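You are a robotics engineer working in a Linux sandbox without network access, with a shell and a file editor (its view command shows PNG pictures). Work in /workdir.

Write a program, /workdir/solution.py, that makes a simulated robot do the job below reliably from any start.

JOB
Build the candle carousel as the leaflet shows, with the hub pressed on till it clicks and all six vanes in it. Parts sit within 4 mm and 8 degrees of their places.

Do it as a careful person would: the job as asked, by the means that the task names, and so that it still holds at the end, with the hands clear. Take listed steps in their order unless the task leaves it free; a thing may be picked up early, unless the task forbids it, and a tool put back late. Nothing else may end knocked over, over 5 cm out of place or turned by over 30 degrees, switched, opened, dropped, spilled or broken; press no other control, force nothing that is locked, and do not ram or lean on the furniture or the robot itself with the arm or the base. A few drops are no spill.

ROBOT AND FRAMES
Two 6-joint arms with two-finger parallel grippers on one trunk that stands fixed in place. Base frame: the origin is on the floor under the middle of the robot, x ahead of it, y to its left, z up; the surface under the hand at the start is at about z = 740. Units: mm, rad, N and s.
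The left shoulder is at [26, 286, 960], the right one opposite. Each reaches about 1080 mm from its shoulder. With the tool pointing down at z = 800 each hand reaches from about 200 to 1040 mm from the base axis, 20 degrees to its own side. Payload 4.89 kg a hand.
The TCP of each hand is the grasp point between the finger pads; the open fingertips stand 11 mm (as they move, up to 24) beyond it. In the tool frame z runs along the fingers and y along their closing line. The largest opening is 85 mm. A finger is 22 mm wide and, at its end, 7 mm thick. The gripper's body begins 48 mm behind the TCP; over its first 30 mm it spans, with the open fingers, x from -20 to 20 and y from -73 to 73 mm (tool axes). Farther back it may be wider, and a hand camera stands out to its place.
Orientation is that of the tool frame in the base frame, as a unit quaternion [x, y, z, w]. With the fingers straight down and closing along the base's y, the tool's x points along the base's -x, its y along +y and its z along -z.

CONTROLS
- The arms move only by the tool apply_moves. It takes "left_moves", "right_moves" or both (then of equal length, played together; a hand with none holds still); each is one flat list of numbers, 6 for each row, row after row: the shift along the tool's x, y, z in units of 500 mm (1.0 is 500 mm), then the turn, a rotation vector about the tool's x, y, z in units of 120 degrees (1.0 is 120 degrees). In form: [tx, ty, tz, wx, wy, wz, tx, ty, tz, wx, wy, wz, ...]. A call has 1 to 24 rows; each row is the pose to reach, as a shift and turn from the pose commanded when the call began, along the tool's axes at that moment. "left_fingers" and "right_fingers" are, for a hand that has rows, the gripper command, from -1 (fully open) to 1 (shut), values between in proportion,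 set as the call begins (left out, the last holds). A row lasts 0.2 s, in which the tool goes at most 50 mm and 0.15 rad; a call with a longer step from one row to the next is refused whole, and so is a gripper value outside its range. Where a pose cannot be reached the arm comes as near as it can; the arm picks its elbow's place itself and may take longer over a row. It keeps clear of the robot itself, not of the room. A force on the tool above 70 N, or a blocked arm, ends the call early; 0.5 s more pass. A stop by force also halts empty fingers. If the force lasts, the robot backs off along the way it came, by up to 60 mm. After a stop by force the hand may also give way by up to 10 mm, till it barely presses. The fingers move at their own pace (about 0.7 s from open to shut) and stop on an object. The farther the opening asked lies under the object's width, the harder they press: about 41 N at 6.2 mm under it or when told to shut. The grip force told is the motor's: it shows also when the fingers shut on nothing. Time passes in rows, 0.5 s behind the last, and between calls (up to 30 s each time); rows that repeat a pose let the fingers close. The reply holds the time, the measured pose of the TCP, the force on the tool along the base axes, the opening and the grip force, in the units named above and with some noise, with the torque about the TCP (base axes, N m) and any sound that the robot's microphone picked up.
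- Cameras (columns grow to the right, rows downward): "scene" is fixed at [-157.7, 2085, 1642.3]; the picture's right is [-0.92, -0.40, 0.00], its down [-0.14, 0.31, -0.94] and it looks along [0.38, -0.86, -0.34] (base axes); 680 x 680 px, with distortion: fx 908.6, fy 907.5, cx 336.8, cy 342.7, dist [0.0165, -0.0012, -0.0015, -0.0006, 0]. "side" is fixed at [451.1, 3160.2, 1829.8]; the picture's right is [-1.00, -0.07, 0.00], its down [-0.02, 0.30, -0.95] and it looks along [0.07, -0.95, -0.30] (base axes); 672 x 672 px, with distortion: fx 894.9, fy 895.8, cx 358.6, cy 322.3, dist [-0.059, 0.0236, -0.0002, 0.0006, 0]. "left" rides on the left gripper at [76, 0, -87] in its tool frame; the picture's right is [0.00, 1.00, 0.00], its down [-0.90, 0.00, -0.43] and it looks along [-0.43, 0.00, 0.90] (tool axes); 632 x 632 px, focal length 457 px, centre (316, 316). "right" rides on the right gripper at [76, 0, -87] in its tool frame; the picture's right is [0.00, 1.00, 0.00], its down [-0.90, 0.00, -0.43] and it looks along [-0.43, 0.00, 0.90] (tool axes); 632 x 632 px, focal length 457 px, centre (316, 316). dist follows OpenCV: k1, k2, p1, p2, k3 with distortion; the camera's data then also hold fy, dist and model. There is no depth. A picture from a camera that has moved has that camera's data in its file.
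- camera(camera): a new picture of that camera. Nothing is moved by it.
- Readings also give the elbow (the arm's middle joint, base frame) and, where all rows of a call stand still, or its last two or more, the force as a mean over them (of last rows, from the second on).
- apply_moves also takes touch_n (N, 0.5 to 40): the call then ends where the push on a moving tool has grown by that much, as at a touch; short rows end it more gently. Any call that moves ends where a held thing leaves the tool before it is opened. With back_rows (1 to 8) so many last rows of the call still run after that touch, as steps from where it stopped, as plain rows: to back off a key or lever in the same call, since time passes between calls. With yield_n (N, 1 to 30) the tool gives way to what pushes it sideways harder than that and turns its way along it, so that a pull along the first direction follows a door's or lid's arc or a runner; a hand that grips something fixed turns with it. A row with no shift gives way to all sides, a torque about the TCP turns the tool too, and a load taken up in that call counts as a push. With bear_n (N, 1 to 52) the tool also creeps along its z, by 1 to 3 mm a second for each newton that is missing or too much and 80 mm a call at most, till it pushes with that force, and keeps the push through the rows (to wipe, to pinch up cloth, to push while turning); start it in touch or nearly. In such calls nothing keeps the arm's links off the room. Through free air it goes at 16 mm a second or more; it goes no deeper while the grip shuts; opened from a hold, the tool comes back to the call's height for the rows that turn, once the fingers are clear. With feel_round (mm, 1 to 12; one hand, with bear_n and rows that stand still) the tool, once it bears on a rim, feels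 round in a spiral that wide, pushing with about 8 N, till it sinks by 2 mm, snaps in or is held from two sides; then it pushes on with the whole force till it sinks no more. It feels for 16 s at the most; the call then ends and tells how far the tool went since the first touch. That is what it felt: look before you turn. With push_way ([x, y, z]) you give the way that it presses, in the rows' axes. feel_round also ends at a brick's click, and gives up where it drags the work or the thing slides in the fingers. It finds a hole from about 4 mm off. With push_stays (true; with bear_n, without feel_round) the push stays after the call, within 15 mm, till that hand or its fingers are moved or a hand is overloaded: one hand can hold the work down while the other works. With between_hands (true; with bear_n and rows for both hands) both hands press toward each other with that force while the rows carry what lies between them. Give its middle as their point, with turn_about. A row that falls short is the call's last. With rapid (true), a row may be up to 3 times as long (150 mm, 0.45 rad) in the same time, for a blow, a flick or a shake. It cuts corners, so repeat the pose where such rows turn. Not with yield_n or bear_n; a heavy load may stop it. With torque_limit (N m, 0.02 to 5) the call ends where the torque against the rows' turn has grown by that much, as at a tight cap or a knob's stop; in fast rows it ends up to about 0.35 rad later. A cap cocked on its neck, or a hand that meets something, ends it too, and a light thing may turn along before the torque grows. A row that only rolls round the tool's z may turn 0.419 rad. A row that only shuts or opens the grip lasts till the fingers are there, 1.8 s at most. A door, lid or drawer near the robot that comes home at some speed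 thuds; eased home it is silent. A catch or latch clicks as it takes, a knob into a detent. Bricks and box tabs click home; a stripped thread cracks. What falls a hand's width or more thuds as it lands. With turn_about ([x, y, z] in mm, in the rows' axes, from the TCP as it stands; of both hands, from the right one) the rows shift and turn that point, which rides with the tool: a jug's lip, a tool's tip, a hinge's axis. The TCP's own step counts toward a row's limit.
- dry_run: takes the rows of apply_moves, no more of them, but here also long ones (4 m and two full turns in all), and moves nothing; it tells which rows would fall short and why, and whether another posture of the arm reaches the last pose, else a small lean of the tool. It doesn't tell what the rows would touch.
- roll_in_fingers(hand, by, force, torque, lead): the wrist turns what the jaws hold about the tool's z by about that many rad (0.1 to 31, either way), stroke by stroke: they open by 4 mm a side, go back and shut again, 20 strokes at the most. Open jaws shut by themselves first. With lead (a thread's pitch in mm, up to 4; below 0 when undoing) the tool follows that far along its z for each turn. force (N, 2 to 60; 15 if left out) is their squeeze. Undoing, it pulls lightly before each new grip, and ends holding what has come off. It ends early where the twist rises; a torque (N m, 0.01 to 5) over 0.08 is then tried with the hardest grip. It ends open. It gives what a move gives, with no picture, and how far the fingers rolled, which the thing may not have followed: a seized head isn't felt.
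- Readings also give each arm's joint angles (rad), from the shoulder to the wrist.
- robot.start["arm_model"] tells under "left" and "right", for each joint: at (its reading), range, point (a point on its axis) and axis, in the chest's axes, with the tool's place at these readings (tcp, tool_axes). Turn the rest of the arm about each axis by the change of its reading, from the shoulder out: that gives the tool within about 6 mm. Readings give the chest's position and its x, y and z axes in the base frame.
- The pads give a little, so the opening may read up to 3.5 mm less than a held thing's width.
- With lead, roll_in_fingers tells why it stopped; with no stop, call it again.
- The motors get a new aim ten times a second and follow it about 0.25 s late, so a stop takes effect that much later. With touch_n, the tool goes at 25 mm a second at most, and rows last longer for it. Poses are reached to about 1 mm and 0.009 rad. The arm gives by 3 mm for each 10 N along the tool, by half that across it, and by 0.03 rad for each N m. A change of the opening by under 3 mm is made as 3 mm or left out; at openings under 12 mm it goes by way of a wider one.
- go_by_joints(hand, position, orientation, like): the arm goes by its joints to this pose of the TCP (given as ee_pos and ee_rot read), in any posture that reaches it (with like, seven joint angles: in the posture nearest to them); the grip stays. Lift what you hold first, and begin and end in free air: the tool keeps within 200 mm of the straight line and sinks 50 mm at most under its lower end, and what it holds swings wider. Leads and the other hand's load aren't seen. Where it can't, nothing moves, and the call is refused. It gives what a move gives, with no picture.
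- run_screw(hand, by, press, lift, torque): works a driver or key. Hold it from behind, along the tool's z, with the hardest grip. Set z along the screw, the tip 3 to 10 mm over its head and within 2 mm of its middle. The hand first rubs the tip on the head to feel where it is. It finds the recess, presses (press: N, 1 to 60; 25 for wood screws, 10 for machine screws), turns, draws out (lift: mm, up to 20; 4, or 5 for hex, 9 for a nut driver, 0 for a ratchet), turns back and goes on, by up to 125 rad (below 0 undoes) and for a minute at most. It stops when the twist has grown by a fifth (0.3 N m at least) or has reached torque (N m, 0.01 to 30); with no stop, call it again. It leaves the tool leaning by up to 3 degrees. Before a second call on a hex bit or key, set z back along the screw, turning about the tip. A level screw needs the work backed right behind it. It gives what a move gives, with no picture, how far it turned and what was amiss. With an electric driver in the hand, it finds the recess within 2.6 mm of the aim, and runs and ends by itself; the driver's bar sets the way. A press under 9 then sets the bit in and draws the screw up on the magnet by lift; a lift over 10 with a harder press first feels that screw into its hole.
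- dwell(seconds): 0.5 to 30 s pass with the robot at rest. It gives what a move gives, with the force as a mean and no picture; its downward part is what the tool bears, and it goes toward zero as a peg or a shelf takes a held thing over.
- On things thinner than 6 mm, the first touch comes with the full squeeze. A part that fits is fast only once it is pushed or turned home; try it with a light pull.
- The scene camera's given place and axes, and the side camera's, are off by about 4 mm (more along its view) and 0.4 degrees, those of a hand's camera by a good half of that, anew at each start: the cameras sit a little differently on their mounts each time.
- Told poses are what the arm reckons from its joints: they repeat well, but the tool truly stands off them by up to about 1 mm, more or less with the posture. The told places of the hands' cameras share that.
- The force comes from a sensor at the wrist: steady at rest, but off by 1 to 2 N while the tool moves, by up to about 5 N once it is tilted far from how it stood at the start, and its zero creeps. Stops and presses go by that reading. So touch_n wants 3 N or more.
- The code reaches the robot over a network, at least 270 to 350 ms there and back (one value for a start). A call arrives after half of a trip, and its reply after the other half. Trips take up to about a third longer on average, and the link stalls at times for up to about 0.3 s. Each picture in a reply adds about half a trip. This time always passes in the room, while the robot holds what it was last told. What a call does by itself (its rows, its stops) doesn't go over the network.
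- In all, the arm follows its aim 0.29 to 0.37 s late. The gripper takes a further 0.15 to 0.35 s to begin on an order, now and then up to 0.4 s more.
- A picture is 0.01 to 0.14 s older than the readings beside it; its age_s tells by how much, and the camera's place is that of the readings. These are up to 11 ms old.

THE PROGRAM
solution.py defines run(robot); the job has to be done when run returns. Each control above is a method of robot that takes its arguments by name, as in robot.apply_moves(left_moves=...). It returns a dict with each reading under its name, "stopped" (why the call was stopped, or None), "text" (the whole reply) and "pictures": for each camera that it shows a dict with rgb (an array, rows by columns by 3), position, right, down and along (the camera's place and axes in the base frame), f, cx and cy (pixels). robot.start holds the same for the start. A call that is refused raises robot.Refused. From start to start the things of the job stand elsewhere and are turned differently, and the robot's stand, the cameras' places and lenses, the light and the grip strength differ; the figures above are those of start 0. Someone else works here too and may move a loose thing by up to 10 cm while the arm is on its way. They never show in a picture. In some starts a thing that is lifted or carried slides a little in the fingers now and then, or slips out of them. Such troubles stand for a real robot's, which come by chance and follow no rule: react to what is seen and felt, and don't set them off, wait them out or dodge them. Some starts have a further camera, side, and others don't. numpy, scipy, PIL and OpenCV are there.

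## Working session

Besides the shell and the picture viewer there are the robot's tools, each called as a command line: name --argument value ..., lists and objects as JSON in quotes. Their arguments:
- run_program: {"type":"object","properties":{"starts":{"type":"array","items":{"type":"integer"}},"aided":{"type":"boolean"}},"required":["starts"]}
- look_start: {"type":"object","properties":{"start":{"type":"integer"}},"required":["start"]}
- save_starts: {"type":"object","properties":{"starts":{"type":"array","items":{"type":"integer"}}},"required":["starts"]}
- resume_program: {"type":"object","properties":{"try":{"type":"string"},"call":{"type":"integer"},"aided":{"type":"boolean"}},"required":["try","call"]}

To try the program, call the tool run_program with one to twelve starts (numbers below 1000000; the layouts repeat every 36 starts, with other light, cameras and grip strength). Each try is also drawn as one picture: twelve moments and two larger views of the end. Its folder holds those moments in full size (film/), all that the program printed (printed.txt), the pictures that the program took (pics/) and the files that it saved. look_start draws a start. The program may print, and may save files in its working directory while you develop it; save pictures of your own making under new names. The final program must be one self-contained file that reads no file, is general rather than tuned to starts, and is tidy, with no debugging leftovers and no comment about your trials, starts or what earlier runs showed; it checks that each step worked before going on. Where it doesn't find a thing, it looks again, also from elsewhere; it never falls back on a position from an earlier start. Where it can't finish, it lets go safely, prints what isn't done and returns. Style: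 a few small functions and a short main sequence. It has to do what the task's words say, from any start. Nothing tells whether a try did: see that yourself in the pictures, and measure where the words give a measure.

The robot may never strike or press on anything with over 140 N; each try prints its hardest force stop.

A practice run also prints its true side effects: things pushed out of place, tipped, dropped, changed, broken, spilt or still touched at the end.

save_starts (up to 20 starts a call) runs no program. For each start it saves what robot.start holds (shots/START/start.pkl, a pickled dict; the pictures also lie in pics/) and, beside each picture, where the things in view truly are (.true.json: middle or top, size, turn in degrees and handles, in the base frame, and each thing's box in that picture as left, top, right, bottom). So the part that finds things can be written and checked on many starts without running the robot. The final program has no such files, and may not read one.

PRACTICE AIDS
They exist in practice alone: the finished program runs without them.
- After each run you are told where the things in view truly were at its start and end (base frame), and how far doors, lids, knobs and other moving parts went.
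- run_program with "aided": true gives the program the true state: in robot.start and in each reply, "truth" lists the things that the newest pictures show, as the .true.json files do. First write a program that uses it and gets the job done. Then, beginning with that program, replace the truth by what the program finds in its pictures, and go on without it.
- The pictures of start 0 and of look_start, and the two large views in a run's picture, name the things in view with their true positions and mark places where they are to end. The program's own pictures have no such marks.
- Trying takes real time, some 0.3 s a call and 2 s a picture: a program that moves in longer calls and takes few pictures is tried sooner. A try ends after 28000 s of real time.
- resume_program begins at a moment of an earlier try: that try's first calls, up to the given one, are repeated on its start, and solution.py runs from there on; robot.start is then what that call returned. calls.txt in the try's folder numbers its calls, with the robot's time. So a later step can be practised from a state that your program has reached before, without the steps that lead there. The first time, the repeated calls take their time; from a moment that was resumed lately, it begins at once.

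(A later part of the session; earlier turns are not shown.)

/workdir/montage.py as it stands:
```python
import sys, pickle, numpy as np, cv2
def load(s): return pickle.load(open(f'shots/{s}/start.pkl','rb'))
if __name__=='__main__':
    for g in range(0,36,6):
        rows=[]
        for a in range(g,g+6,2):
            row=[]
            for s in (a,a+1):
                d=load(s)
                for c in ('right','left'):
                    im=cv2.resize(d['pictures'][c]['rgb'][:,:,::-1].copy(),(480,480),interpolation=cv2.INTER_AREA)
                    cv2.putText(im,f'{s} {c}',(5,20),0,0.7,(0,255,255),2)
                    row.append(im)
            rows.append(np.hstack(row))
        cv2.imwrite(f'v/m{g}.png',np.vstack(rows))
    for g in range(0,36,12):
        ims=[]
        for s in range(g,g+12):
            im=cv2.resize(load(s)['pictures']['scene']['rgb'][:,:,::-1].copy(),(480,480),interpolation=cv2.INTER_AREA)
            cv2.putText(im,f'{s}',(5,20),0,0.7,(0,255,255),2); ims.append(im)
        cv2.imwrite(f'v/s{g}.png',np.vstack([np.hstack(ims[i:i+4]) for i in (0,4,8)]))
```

View /workdir/v/m0.png

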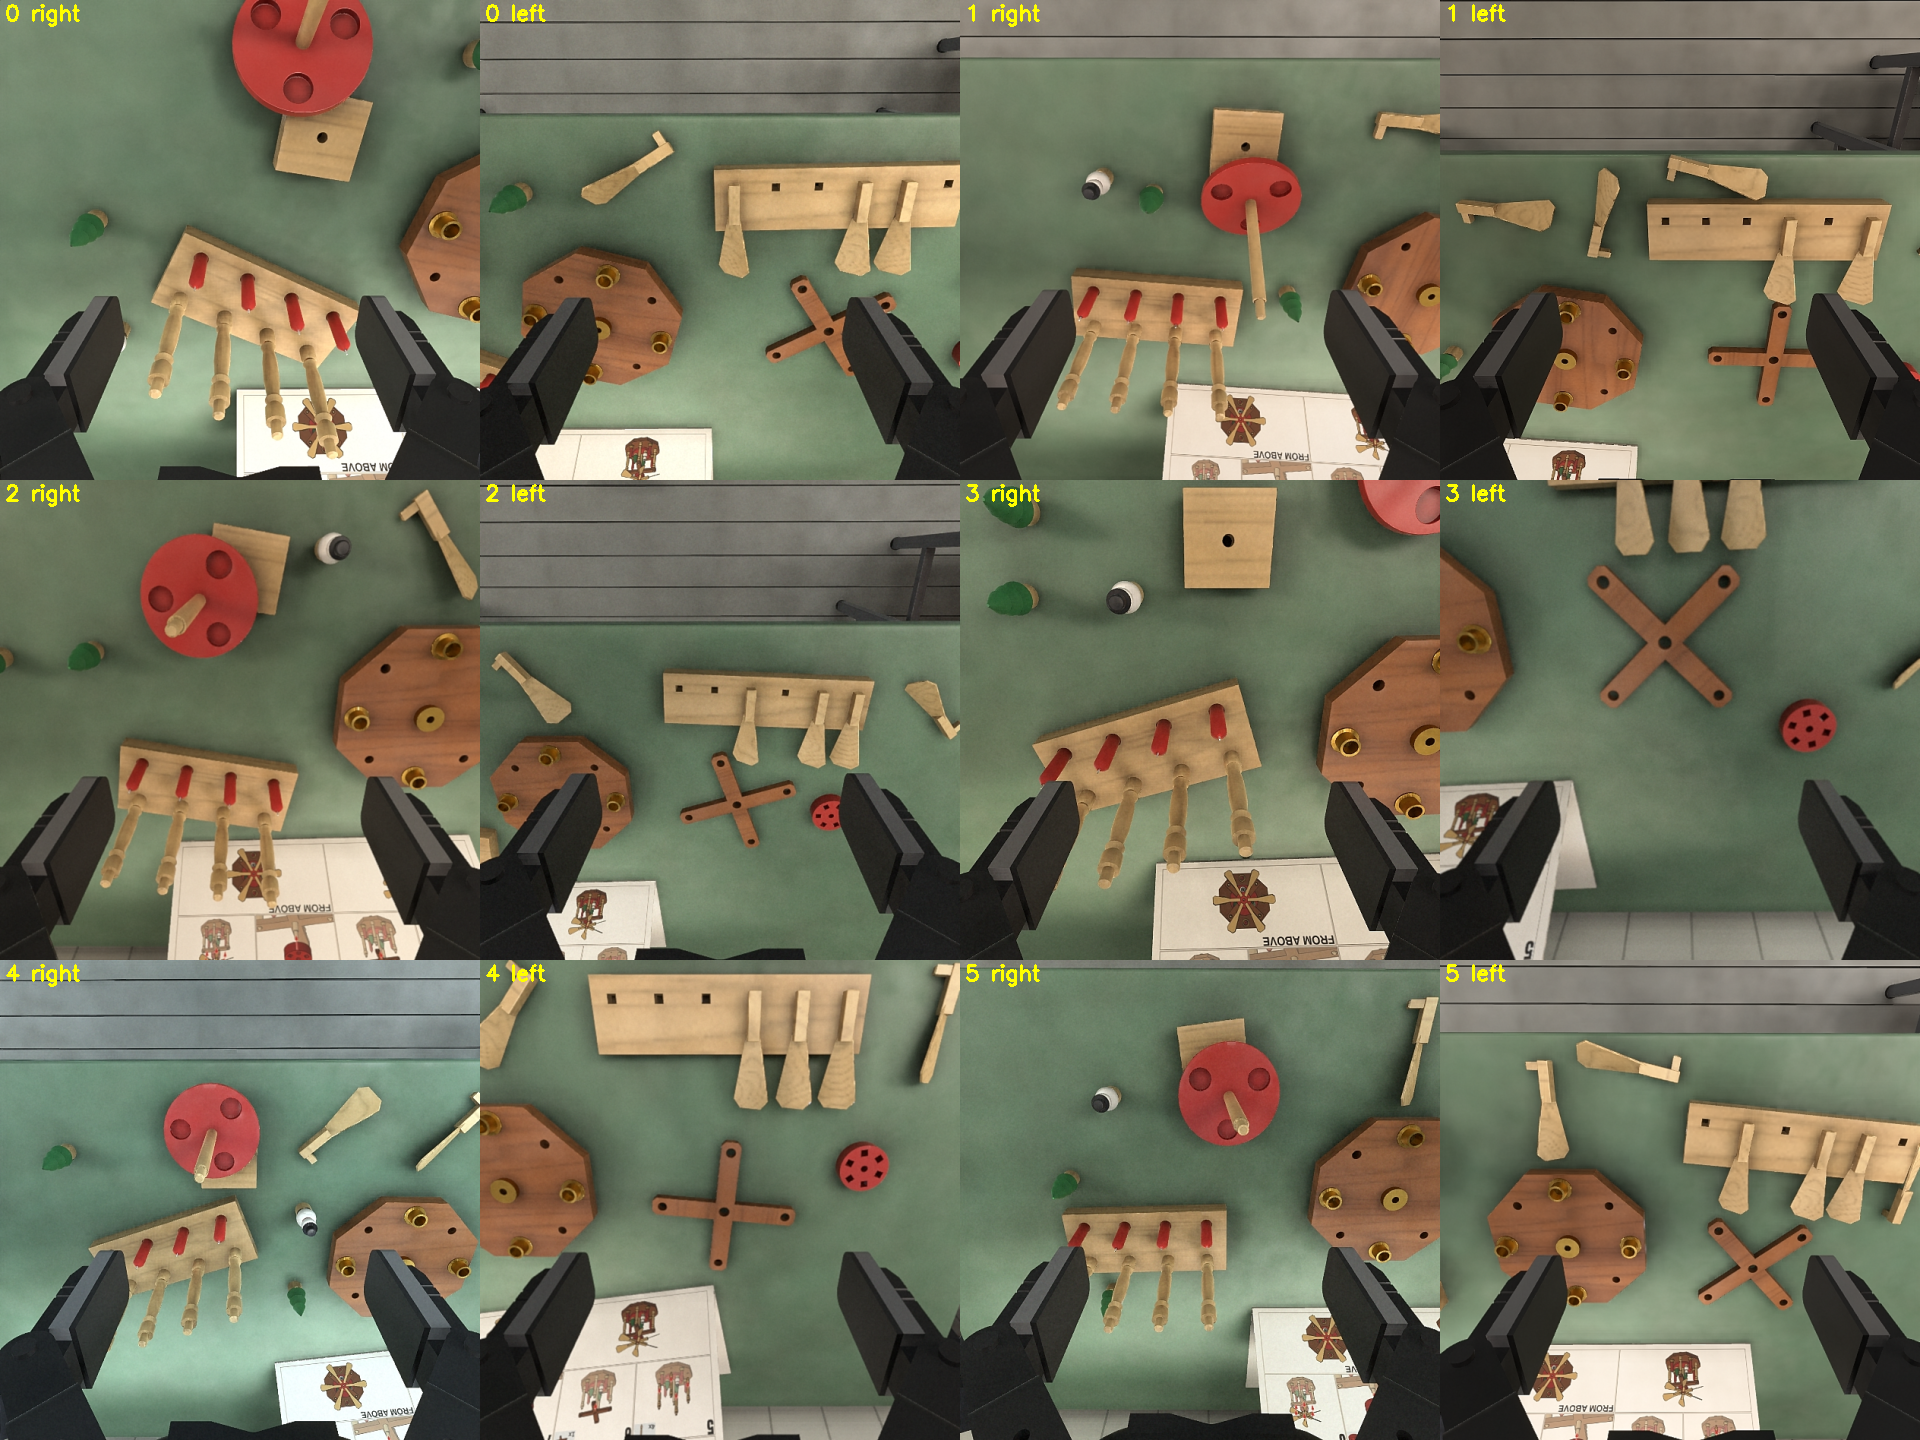

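View /workdir/v/s0.png

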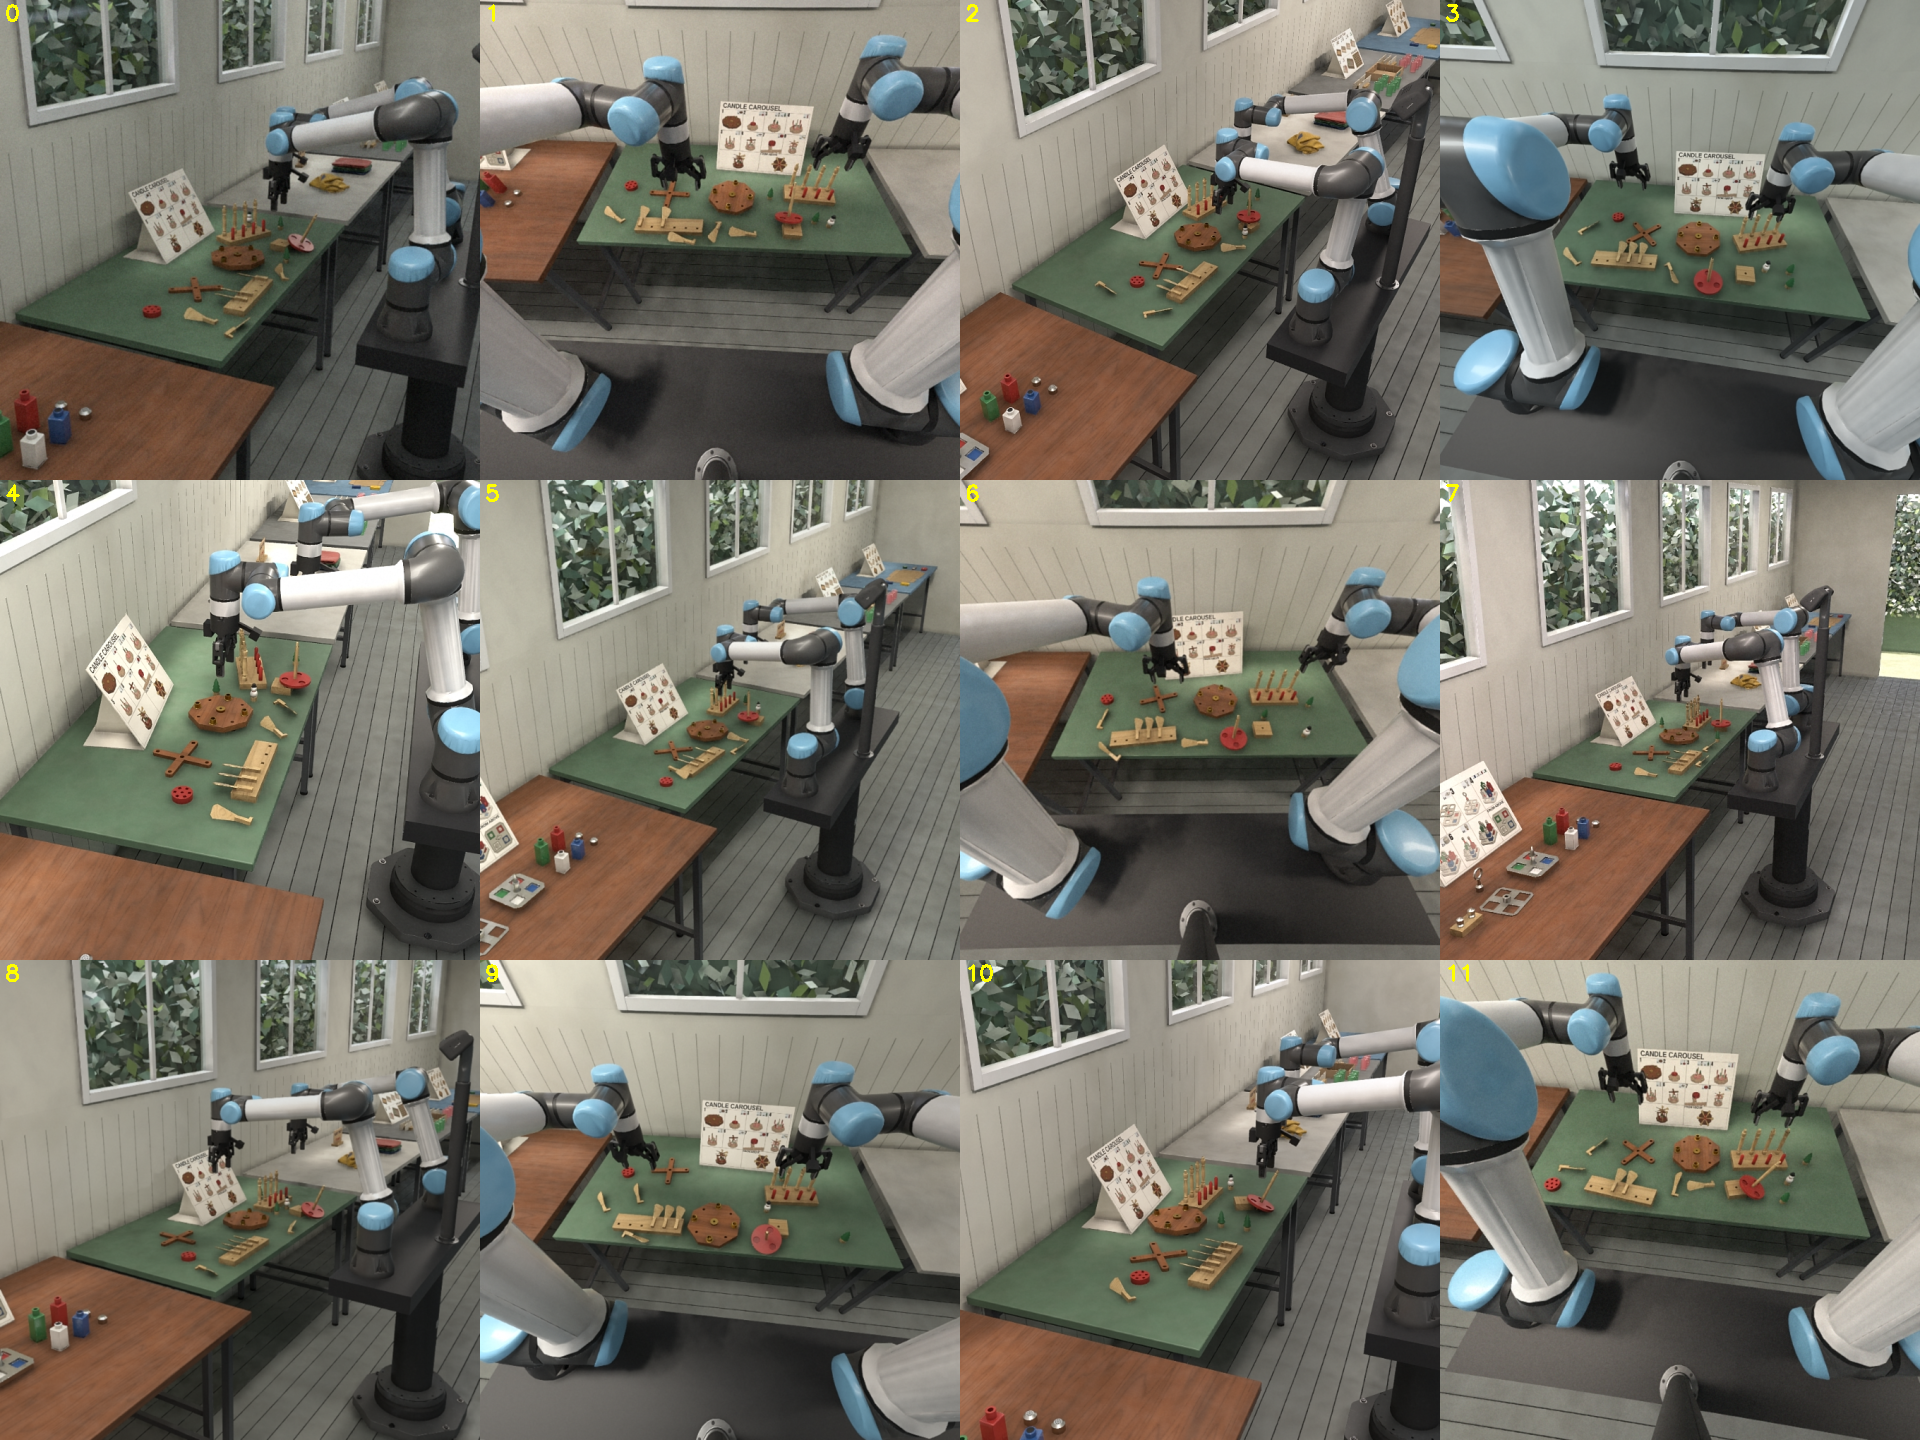

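```bash
cd /workdir; cat > explib.py <<'E'
import numpy as np, pickle, os
from scipy.spatial.transform import Rotation as Rot
DOWN=np.diag([-1.,1,-1])
def rz(a): return Rot.from_euler('z',a,degrees=True).as_matrix()
def ry(a): return Rot.from_euler('y',a,degrees=True).as_matrix()
def rx(a): return Rot.from_euler('x',a,degrees=True).as_matrix()
class Arm:
    def __init__(s,robot,name):
        s.r=robot;s.n=name;s.sync(robot.start);s.k=0
    def sync(s,rep):
        s.rep=rep
        s.p=np.array(rep[s.n+'_ee_pos'],float);s.R=Rot.from_quat(rep[s.n+'_ee_rot']).as_matrix()
    def go(s,p,R=None,fingers=None,step=45,**kw):
        p=np.array(p,float);R=s.R if R is None else R
        while True:
            d=s.R.T@(p-s.p);w=Rot.from_matrix(s.R.T@R).as_rotvec()
            n=max(1,int(np.ceil(max(np.linalg.norm(d)/step,np.linalg.norm(w)/0.14))))
            m=min(n,24);rows=[]
            for i in range(1,m+1): rows+=list(d*i/n/500)+list(w*i/n/np.radians(120))
            a={s.n+'_moves':[float(x) for x in rows]}
            if fingers is not None: a[s.n+'_fingers']=fingers
            rep=s.r.apply_moves(**a,**kw); s.rep=rep
            s.p=s.p+s.R@d*m/n; s.R=s.R@Rot.from_rotvec(w*m/n).as_matrix()
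            if rep['stopped']: s.sync(rep); return rep
            if m==n: return rep
    def shot(s,tag):
        rep=s.r.camera(camera=s.n)
        pickle.dump(rep,open(f'{tag}.pkl','wb'))
        return rep
E
cat > solution.py <<'E'
import sys; sys.path.insert(0,'/workdir')
from explib import *
import time
def run(robot):
    print(os.getcwd(), sys.version, os.cpu_count())
    print([m for m in dir(robot) if not m.startswith('_')])
    print(robot.start.keys())
    print(robot.start.get('truth'))
    R=Arm(robot,'right')
    rep=R.go([700,-200,1100],DOWN)
    print(rep['text']); print(rep.keys(), rep['pictures'].keys())
    for i,(p,t) in enumerate([([800,-100,1050],-30),([880,-60,1020],-30),([880,-180,1020],-30),([860,-180,940],-30),([860,-60,940],-30)]):
        rep=R.go(p,ry(t)@DOWN)
        print(rep['text'])
        rep=R.shot(f'leaf{i}')
        print(rep['text'])
E
```

```text
(no output)
```

```bash
cd /workdir; python3 -c "
from montage import load
import numpy as np
p=load(0)['pictures']
def ray(c,u,v):
    d=c['along']+c['right']*(u-c['cx'])/c['f']+c['down']*(v-c['cy'])/c['f']; return c['position'],d
def tri(rs):
    A=0;b=0
    for o,d in rs:
        d=d/np.linalg.norm(d);M=np.eye(3)-np.outer(d,d);A=A+M;b=b+M@o
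    return np.linalg.solve(A,b)
for c,u,v in (('right',312,513),('left',305,565)):
    o,d=ray(p[c],u,v); print(o+d*(740-o[2])/d[2])
print(tri([ray(p['scene'],176,268),ray(p['side'],220,290)]))
"
```

```text
[ 987.74458261 -272.02755339  740.        ]
[993.41166273 148.29295914 740.        ]
[1145.22083596  162.84840547 1010.06152166]
```

```bash
cd /workdir; python3 - <<'E'
s=open('solution.py').read()
s=s.replace("[([800,-100,1050],-30),([880,-60,1020],-30),([880,-180,1020],-30),([860,-180,940],-30),([860,-60,940],-30)]","[([880,-60,1100],-35),([1020,-160,1060],-35),([1020,-60,1060],-35),([1020,40,1060],-35),([980,40,970],-35),([980,-60,970],-35),([980,-160,970],-35)]")
open('solution.py','w').write(s)
E
```

```text
(no output)
```

run_program --starts '[0]' --aided true

```text
start 0: the program ran to its end; ended at 17 s after 15 calls; force stops 0; side effects: none; picture: runs/003_start0/film.png
truly, at the start (base frame, mm): carousel base middle [753.0, 7.0, 762.0], turned -106.0 degrees; carousel turntable middle [553.0, -218.0, 820.0], turned -154.0 degrees; wooden tree middle [582.0, -64.0, 772.0], turned -87.0 degrees; wooden tree middle [737.0, -420.0, 772.0], turned 161.0 degrees; wooden snowman middle [882.0, -416.0, 772.0], turned -96.0 degrees; turned post middle [899.0, -189.0, 819.0], turned -117.0 degrees; red candle middle [849.0, -163.0, 780.0], turned -117.0 degrees; turned post middle [873.0, -238.0, 819.0], turned -117.0 degrees; red candle middle [824.0, -212.0, 780.0], turned -117.0 degrees; turned post middle [848.0, -287.0, 819.0], turned -117.0 degrees; red candle middle [799.0, -261.0, 780.0], turned -117.0 degrees; turned post middle [823.0, -335.0, 819.0], turned -117.0 degrees; red candle middle [773.0, -310.0, 780.0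], turned -117.0 degrees; cross yoke middle [776.0, 308.0, 746.0], turned -58.0 degrees; fan vane middle [527.0, 515.0, 751.0], turned -104.0 degrees; fan vane middle [618.0, 360.0, 765.0], turned 1.0 degrees
truly, at the end (base frame, mm): carousel base middle [753.0, 7.0, 762.0], turned -106.0 degrees; carousel turntable middle [553.0, -218.0, 820.0], turned -154.0 degrees; wooden tree middle [582.0, -64.0, 772.0], turned -87.0 degrees; wooden tree middle [737.0, -420.0, 772.0], turned 161.0 degrees; wooden snowman middle [882.0, -416.0, 772.0], turned -96.0 degrees; turned post middle [899.0, -189.0, 819.0], turned -117.0 degrees; red candle middle [849.0, -163.0, 780.0], turned -117.0 degrees; turned post middle [873.0, -238.0, 819.0], turned -117.0 degrees; red candle middle [824.0, -212.0, 780.0], turned -117.0 degrees; turned post middle [848.0, -287.0, 819.0], turned -117.0 degrees; red candle middle [799.0, -261.0, 780.0], turned -117.0 degrees; turned post middle [823.0, -335.0, 819.0], turned -117.0 degrees; red candle middle [773.0, -310.0, 780.0], turned -117.0 degrees; cross yoke middle [776.0, 308.0, 746.0], turned -58.0 degrees; fan vane middle [527.0, 515.0, 751.0], turned -104.0 degrees; fan vane middle [618.0, 360.0, 765.0], turned 1.0 degrees
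right joints allow a turn about the tool's z of: [2.793, -3.142]
chest position: [0.0, -0.1, 959.9]
chest axes: [[1.0, 0.0, 0.0], [0.0, 1.0, 0.0], [0.0, 0.0, 1.0]]
taken
clock: 11.7
left_ee_pos: [536.9, 161.3, 1038.1]
left_ee_rot: [0.0, 1.0, 0.0, 0.0]
left_force: [0.5, 0.1, -0.7]
left_wrist_torque: [-0.02, 0.08, 0.0]
left_finger_gap: 85.1
left_gripper_force: 0.1
left_joint angles: [0.248, 0.112, 0.0, 1.723, 1.836, 1.571, 0.248]
left_elbow: [104.0, 402.2, 1382.0]
right_ee_pos: [978.4, -111.3, 969.3]
right_ee_rot: [0.0, 0.953, 0.0, 0.304]
right_force: [1.5, -1.6, 0.9]
right_wrist_torque: [0.17, 0.27, 0.15]
right_finger_gap: 85.1
right_gripper_force: 0.1
right_joint angles: [0.216, 1.011, 0.0, 0.759, 2.375, 1.695, 0.178]
right_elbow: [410.0, -336.0, 1186.2]
right joints allow a turn about the tool's z of: [2.793, -3.142]
chest position: [-0.1, -0.1, 959.9]
chest axes: [[1.0, -0.0001, 0.0001], [0.0001, 1.0, 0.0], [-0.0001, 0.0, 1.0]]
taken
clock: 13.7
left_ee_pos: [537.1, 160.8, 1038.0]
left_ee_rot: [0.0, 1.0, 0.0, 0.0]
left_force: [0.1, -0.4, -0.3]
left_wrist_torque: [0.05, 0.03, 0.0]
left_finger_gap: 85.1
left_gripper_force: 0.1
left_joint angles: [0.248, 0.112, 0.0, 1.723, 1.836, 1.571, 0.248]
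left_elbow: [104.0, 402.2, 1382.0]
right_ee_pos: [977.3, -210.9, 968.7]
right_ee_rot: [0.0, 0.953, 0.001, 0.303]
right_force: [1.3, -1.2, 1.0]
right_wrist_torque: [0.13, 0.26, 0.11]
right_finger_gap: 85.1
right_gripper_force: 0.1
right_joint angles: [0.094, 0.913, 0.0, 0.944, 2.471, 1.623, 0.077]
right_elbow: [394.0, -381.0, 1220.0]
right joints allow a turn about the tool's z of: [2.967, -3.142]
chest position: [0.0, -0.2, 959.9]
chest axes: [[1.0, -0.0001, 0.0], [0.0001, 1.0, 0.0001], [0.0, -0.0001, 1.0]]
taken
clock: 16.7
left_ee_pos: [537.0, 161.3, 1038.1]
left_ee_rot: [0.0, 1.0, 0.0, 0.0]
left_force: [0.6, 0.0, -0.1]
left_wrist_torque: [-0.01, 0.09, -0.01]
left_finger_gap: 85.1
left_gripper_force: 0.0
left_joint angles: [0.248, 0.112, 0.0, 1.723, 1.836, 1.571, 0.248]
left_elbow: [104.0, 402.2, 1382.0]
right_ee_pos: [978.2, -310.0, 968.7]
right_ee_rot: [0.0, 0.953, 0.0, 0.302]
right_force: [1.1, -0.8, 1.0]
right_wrist_torque: [0.08, 0.23, 0.08]
right_finger_gap: 85.1
right_gripper_force: 0.1
right_joint angles: [-0.031, 0.862, 0.0, 1.042, 2.519, 1.553, -0.026]
right_elbow: [382.9, -422.9, 1236.9]
right joints allow a turn about the tool's z of: [2.967, -2.967]
chest position: [0.0, -0.1, 959.9]
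chest axes: [[1.0, 0.0, 0.0], [0.0, 1.0, 0.0], [0.0, 0.0, 1.0]]
taken
```

```bash
cd /workdir; ls -R runs | head -60; head -c 7000 runs/003_start0/printed.txt; cat runs/003_start0/calls.txt
```

```text
runs:
003_start0

runs/003_start0:
calls.txt
film
film.png
leaf0.pkl
leaf1.pkl
leaf2.pkl
leaf3.pkl
leaf4.pkl
leaf5.pkl
leaf6.pkl
pics
printed.txt
solution.py

runs/003_start0/film:
00_0s.png
01_0s.png
02_6s.png
03_6s.png
04_6s.png
05_12s.png
06_12s.png
07_17s.png
08_17s.png
09_17s.png
10_17s.png
11_17s.png

runs/003_start0/pics:
000_left.json
000_left.png
000_right.json
000_right.png
000_scene.json
000_scene.png
000_side.json
000_side.png
003_right.json
003_right.png
006_right.json
006_right.png
008_right.json
008_right.png
010_right.json
010_right.png
013_right.json
013_right.png
015_right.json
015_right.png
017_right.json
017_right.png
/workdir/runs/003_start0 3.13.15 (main, Aug  5 2026, 12:25:43) [GCC 15.3.0] 2
['Refused', 'start']
dict_keys(['stopped', 'text', 'clock', 'left_ee_pos', 'left_ee_rot', 'left_force', 'left_wrist_torque', 'left_finger_gap', 'left_gripper_force', 'left_joint angles', 'left_elbow', 'right_ee_pos', 'right_ee_rot', 'right_force', 'right_wrist_torque', 'right_finger_gap', 'right_gripper_force', 'right_joint angles', 'right_elbow', 'chest position', 'chest axes', 'truth', 'pictures', 'arm_model'])
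[{'name': 'carousel base', 'centre': [753.0, 7.0, 762.0], 'size': [196.0, 196.0, 44.0], 'yaw': -106.0, 'tilt': 0, 'foot_top_z': [740.0, 784.0]}, {'name': 'carousel turntable', 'centre': [553.0, -218.0, 820.0], 'size': [110.0, 110.0, 174.0], 'yaw': -154.0, 'tilt': 25, 'foot_top_z': [710.0, 930.0]}, {'name': 'wooden tree', 'centre': [582.0, -64.0, 772.0], 'size': [28.0, 28.0, 64.0], 'yaw': -87.0, 'tilt': 0, 'foot_top_z': [740.0, 804.0]}, {'name': 'wooden tree', 'centre': [737.0, -420.0, 772.0], 'size': [28.0, 28.0, 64.0], 'yaw': 161.0, 'tilt': 0, 'foot_top_z': [740.0, 804.0]}, {'name': 'wooden snowman', 'centre': [882.0, -416.0, 772.0], 'size': [26.0, 26.0, 65.0], 'yaw': -96.0, 'tilt': 0, 'foot_top_z': [740.0, 805.0]}, {'name': 'turned post', 'centre': [899.0, -189.0, 819.0], 'size': [18.0, 18.0, 143.0], 'yaw': -117.0, 'tilt': 0, 'foot_top_z': [748.0, 891.0]}, {'name': 'red candle', 'centre': [849.0, -163.0, 780.0], 'size': [14.0, 14.0, 69.0], 'yaw': -117.0, 'tilt': 0, 'foot_top_z': [746.0, 815.0]}, {'name': 'turned post', 'centre': [873.0, -238.0, 819.0], 'size': [18.0, 18.0, 143.0], 'yaw': -117.0, 'tilt': 0, 'foot_top_z': [748.0, 891.0]}, {'name': 'red candle', 'centre': [824.0, -212.0, 780.0], 'size': [14.0, 14.0, 69.0], 'yaw': -117.0, 'tilt': 0, 'foot_top_z': [746.0, 815.0]}, {'name': 'turned post', 'centre': [848.0, -287.0, 819.0], 'size': [18.0, 18.0, 143.0], 'yaw': -117.0, 'tilt': 0, 'foot_top_z': [748.0, 891.0]}, {'name': 'red candle', 'centre': [799.0, -261.0, 780.0], 'size': [14.0, 14.0, 69.0], 'yaw': -117.0, 'tilt': 0, 'foot_top_z': [746.0, 815.0]}, {'name': 'turned post', 'centre': [823.0, -335.0, 819.0], 'size': [18.0, 18.0, 143.0], 'yaw': -117.0, 'tilt': 0, 'foot_top_z': [748.0, 891.0]}, {'name': 'red candle', 'centre': [773.0, -310.0, 780.0], 'size': [14.0,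 14.0, 69.0], 'yaw': -117.0, 'tilt': 0, 'foot_top_z': [746.0, 815.0]}, {'name': 'cross yoke', 'centre': [776.0, 308.0, 746.0], 'size': [186.0, 186.0, 12.0], 'yaw': -58.0, 'tilt': 0, 'foot_top_z': [740.0, 752.0]}, {'name': 'fan vane', 'centre': [527.0, 515.0, 751.0], 'size': [110.0, 34.0, 33.0], 'yaw': -104.0, 'tilt': 81, 'foot_top_z': [727.0, 775.0]}, {'name': 'fan vane', 'centre': [618.0, 360.0, 765.0], 'size': [110.0, 34.0, 33.0], 'yaw': 1.0, 'tilt': 3, 'foot_top_z': [746.0, 783.0]}]
clock: 1.5
left_ee_pos: [536.9, 161.4, 1038.0]
left_ee_rot: [0.0, 1.0, 0.0, 0.0]
left_force: [0.0, 0.2, 0.1]
left_wrist_torque: [-0.01, 0.0, 0.0]
left_finger_gap: 85.1
left_gripper_force: 0.0
left_joint angles: [0.248, 0.112, 0.0, 1.724, 1.836, 1.571, 0.248]
left_elbow: [104.0, 402.2, 1382.0]
right_ee_pos: [699.5, -199.6, 1100.0]
right_ee_rot: [-0.001, 1.0, -0.001, 0.0]
right_force: [-0.1, -0.6, -0.4]
right_wrist_torque: [0.09, -0.02, 0.0]
right_finger_gap: 85.1
right_gripper_force: 0.1
right_joint angles: [0.133, 0.414, 0.0, 1.175, 1.59, 1.573, 0.131]
right_elbow: [228.8, -389.8, 1348.8]
right joints allow a turn about the tool's z of: [2.793, -3.142]
chest position: [0.0, -0.1, 959.9]
chest axes: [[1.0, 0.0001, 0.0], [-0.0001, 1.0, 0.0], [0.0, 0.0, 1.0]]
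dict_keys(['stopped', 'text', 'clock', 'left_ee_pos', 'left_ee_rot', 'left_force', 'left_wrist_torque', 'left_finger_gap', 'left_gripper_force', 'left_joint angles', 'left_elbow', 'right_ee_pos', 'right_ee_rot', 'right_force', 'right_wrist_torque', 'right_finger_gap', 'right_gripper_force', 'right_joint angles', 'right_elbow', "right joints allow a turn about the tool's z of", 'chest position', 'chest axes', 'truth', 'pictures']) dict_keys([])
clock: 3.7
left_ee_pos: [536.9, 161.4, 1038.1]
left_ee_rot: [0.0, 1.0, 0.0, 0.0]
left_force: [1.0, 0.6, -0.4]
left_wrist_torque: [-0.08, 0.15, -0.01]
left_finger_gap: 85.1
left_gripper_force: 0.1
left_joint angles: [0.248, 0.112, 0.0, 1.723, 1.836, 1.571, 0.248]
left_elbow: [104.0, 402.2, 1382.0]
right_ee_pos: [879.8, -60.2, 1100.4]
right_ee_rot: [0.0, 0.954, -0.001, 0.299]
right_force: [0.9, -0.6, 0.8]
right_wrist_torque: [0.05, 0.17, 0.05]
right_finger_gap: 85.1
right_gripper_force: 0.0
right_joint angles: [0.312, 0.735, 0.0, 0.915, 2.234, 1.751, 0.258]
right_elbow: [329.0, -326.0, 1275.0]
right joints allow a turn about the tool's z of: [2.793, -3.316]
chest position: [0.0, 0.0, 959.9]
chest axes: [[1.0, 0.0001, 0.0], [-0.0001, 1.0, -0.0001], [0.0, 0.0001, 1.0]]
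taken
clock: 6.0
left_ee_pos: [536.8, 161.2, 1038.1]
left_ee_rot: [0.0, 1.0, 0.0, 0.001]
left_force: [0.4, 0.2, -0.6]
left_wrist_torque: [-0.04, 0.06, 0.0]
left_finger_gap: 85.1
left_gripper_force: 0.1
left_joint angles: [0.248, 0.112, 0.0, 1.724, 1.836, 1.571, 0.248]
left_elbow: [104.0, 402.2, 1382.0]
right_ee_pos: [1019.7, -160.3, 1061.0]
right_ee_rot: [0.0, 0.954, -0.001, 0.3]
right_force: [0.7, -1.1, 0.7]
right_wrist_torque: [0.12, 0.14, 0.09]
right_finger_gap: 85.1
right_gripper_force: 0.1
right_joint angles: [0.15, 1.108, 0.0, 0.328, 2.04, 1.658, 0.122]
right_elbow: [435.3, -355.9, 1150.0]
right joints allow a turn about the tool's z of: [2.793, -3.142]
chest position: [-0.1, -0.1, 959.9]
chest axes: [[1.0, -0.0001, 0.0001], [0.0001, 1.0, 0.0], [-0.0001, 0.0, 1.0]]
taken
clock: 8.0
left_ee_pos: [536.9, 161.6, 1038.1]
left_ee_rot: [0.0, 1.0, 0.0, 0.0]
left_force: [-0.1, 0.5, -1.2]
left_wrist_torque: [-0.07, -0.01, -0.01]
left_finger_gap: 85.1
left_gripper_force: 0.1
left_joint angles: [0.246, 0.11, 0.0, 1.724, 1.836, 1.571, 0.248]
left_elbow: [104.0, 402.2, 1382.0]
right_ee_pos: [1018.5, -116.2, 1059.4]
right_ee_rot: [0.0, 0.953, 0.0, 0.302]
right_force: [0.9, -1.0, 0.8]
right_wrist_torque: [0.11, 0.19, 0.08]
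right_finger_gap: 85.1
right_gripper_force: 0.1
right_joint angles: [0.201, 1.262, 0.0, 0.021, 1.888, 1.686, 0.164]
right_elbow: [454.8, -332.1, 1089.1]
right hand out of reach, approached as far as the arm can: row 2 (row 2: joint 3 at its end (1 is at the shoulder); short by 23.0 mm and 0.0 rad)
right joints allow a turn about the tool's z of: [2.793, -3.142]
chest position: [0.0, -0.1, 959.9]
chest axes: [[1.0, 0.0001, 0.0], [-0.0001, 1.0, 0.0], [0.0, 0.0, 1.0]]
taken
clock: 9.6
left_ee_pos: [536.9, 161.3, 1038.1]
left_ee_rot: [0.0, 1.0, 0.0, 0.0]
left_force: [-0.3, 0.2, -1.3]
left_wrist_torque: [-0.03, -0.04, -0.01]
left_finger_gap: 85.1
left_gripper_force: 0.1
left_joint angles: [0.248, 0.112, 0.0, 1.723, 1.836, 1.571, 0.248]
left_elbow: [104.0, 402.2, 1382.0]
right_ee_pos: [1017.4, -111.4, 1059.2]
right_ee_rot: [0.0, 0.953, 0.0, 0.304]
right_force: [1.5, -1.1, 0.7]
right_wrist_torque: [0.12, 0.23, 0.1]
right_finger_gap: 85.1
right_gripper_force: 0.1
right_joint angles:1 1.5 s apply_moves
2 3.7 s apply_moves
3 4.0 s camera
4 6.0 s apply_moves
5 6.3 s camera
6 8.0 s apply_moves
7 8.3 s camera
8 9.6 s apply_moves
9 9.9 s camera
10 11.7 s apply_moves
11 12.0 s camera
12 13.7 s apply_moves
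13 14.0 s camera
14 16.7 s apply_moves
15 17.0 s camera
```

View /workdir/runs/003_start0/film.png

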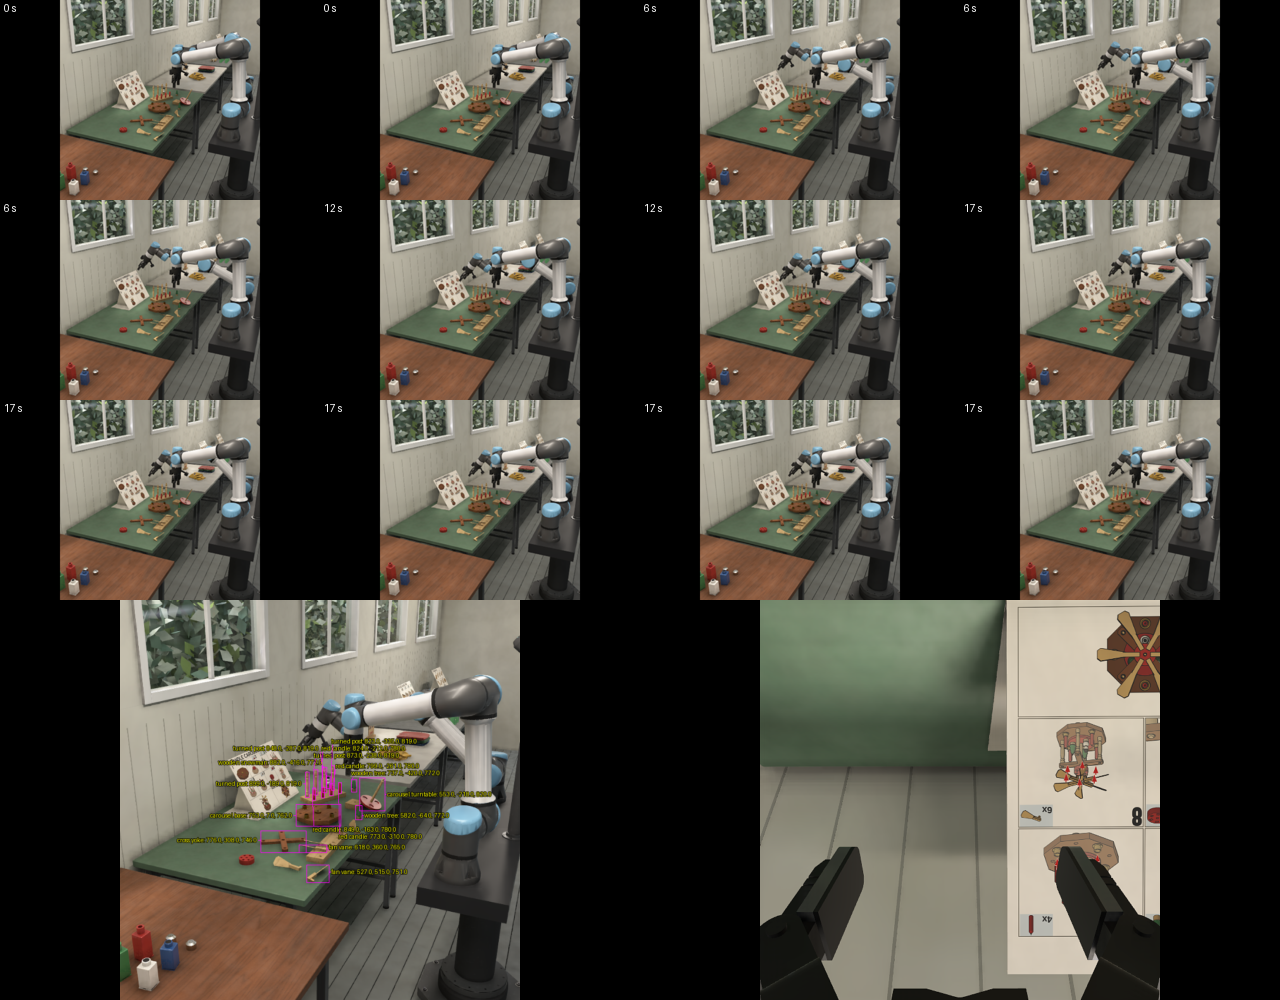

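```bash
cd /workdir; python3 -c "
import cv2,numpy as np
ims=[cv2.imread(f'runs/003_start0/pics/{n:03d}_right.png')[::-1,::-1] for n in (3,6,8,10,13,15)]
ims=[cv2.resize(i,None,fx=1.5,fy=1.5,interpolation=cv2.INTER_CUBIC) for i in ims]
cv2.imwrite('v/leaf.png',np.vstack([np.hstack([ims[0],ims[1]]),np.hstack([ims[3],ims[4]])]))
"
```

```text
(no output)
```

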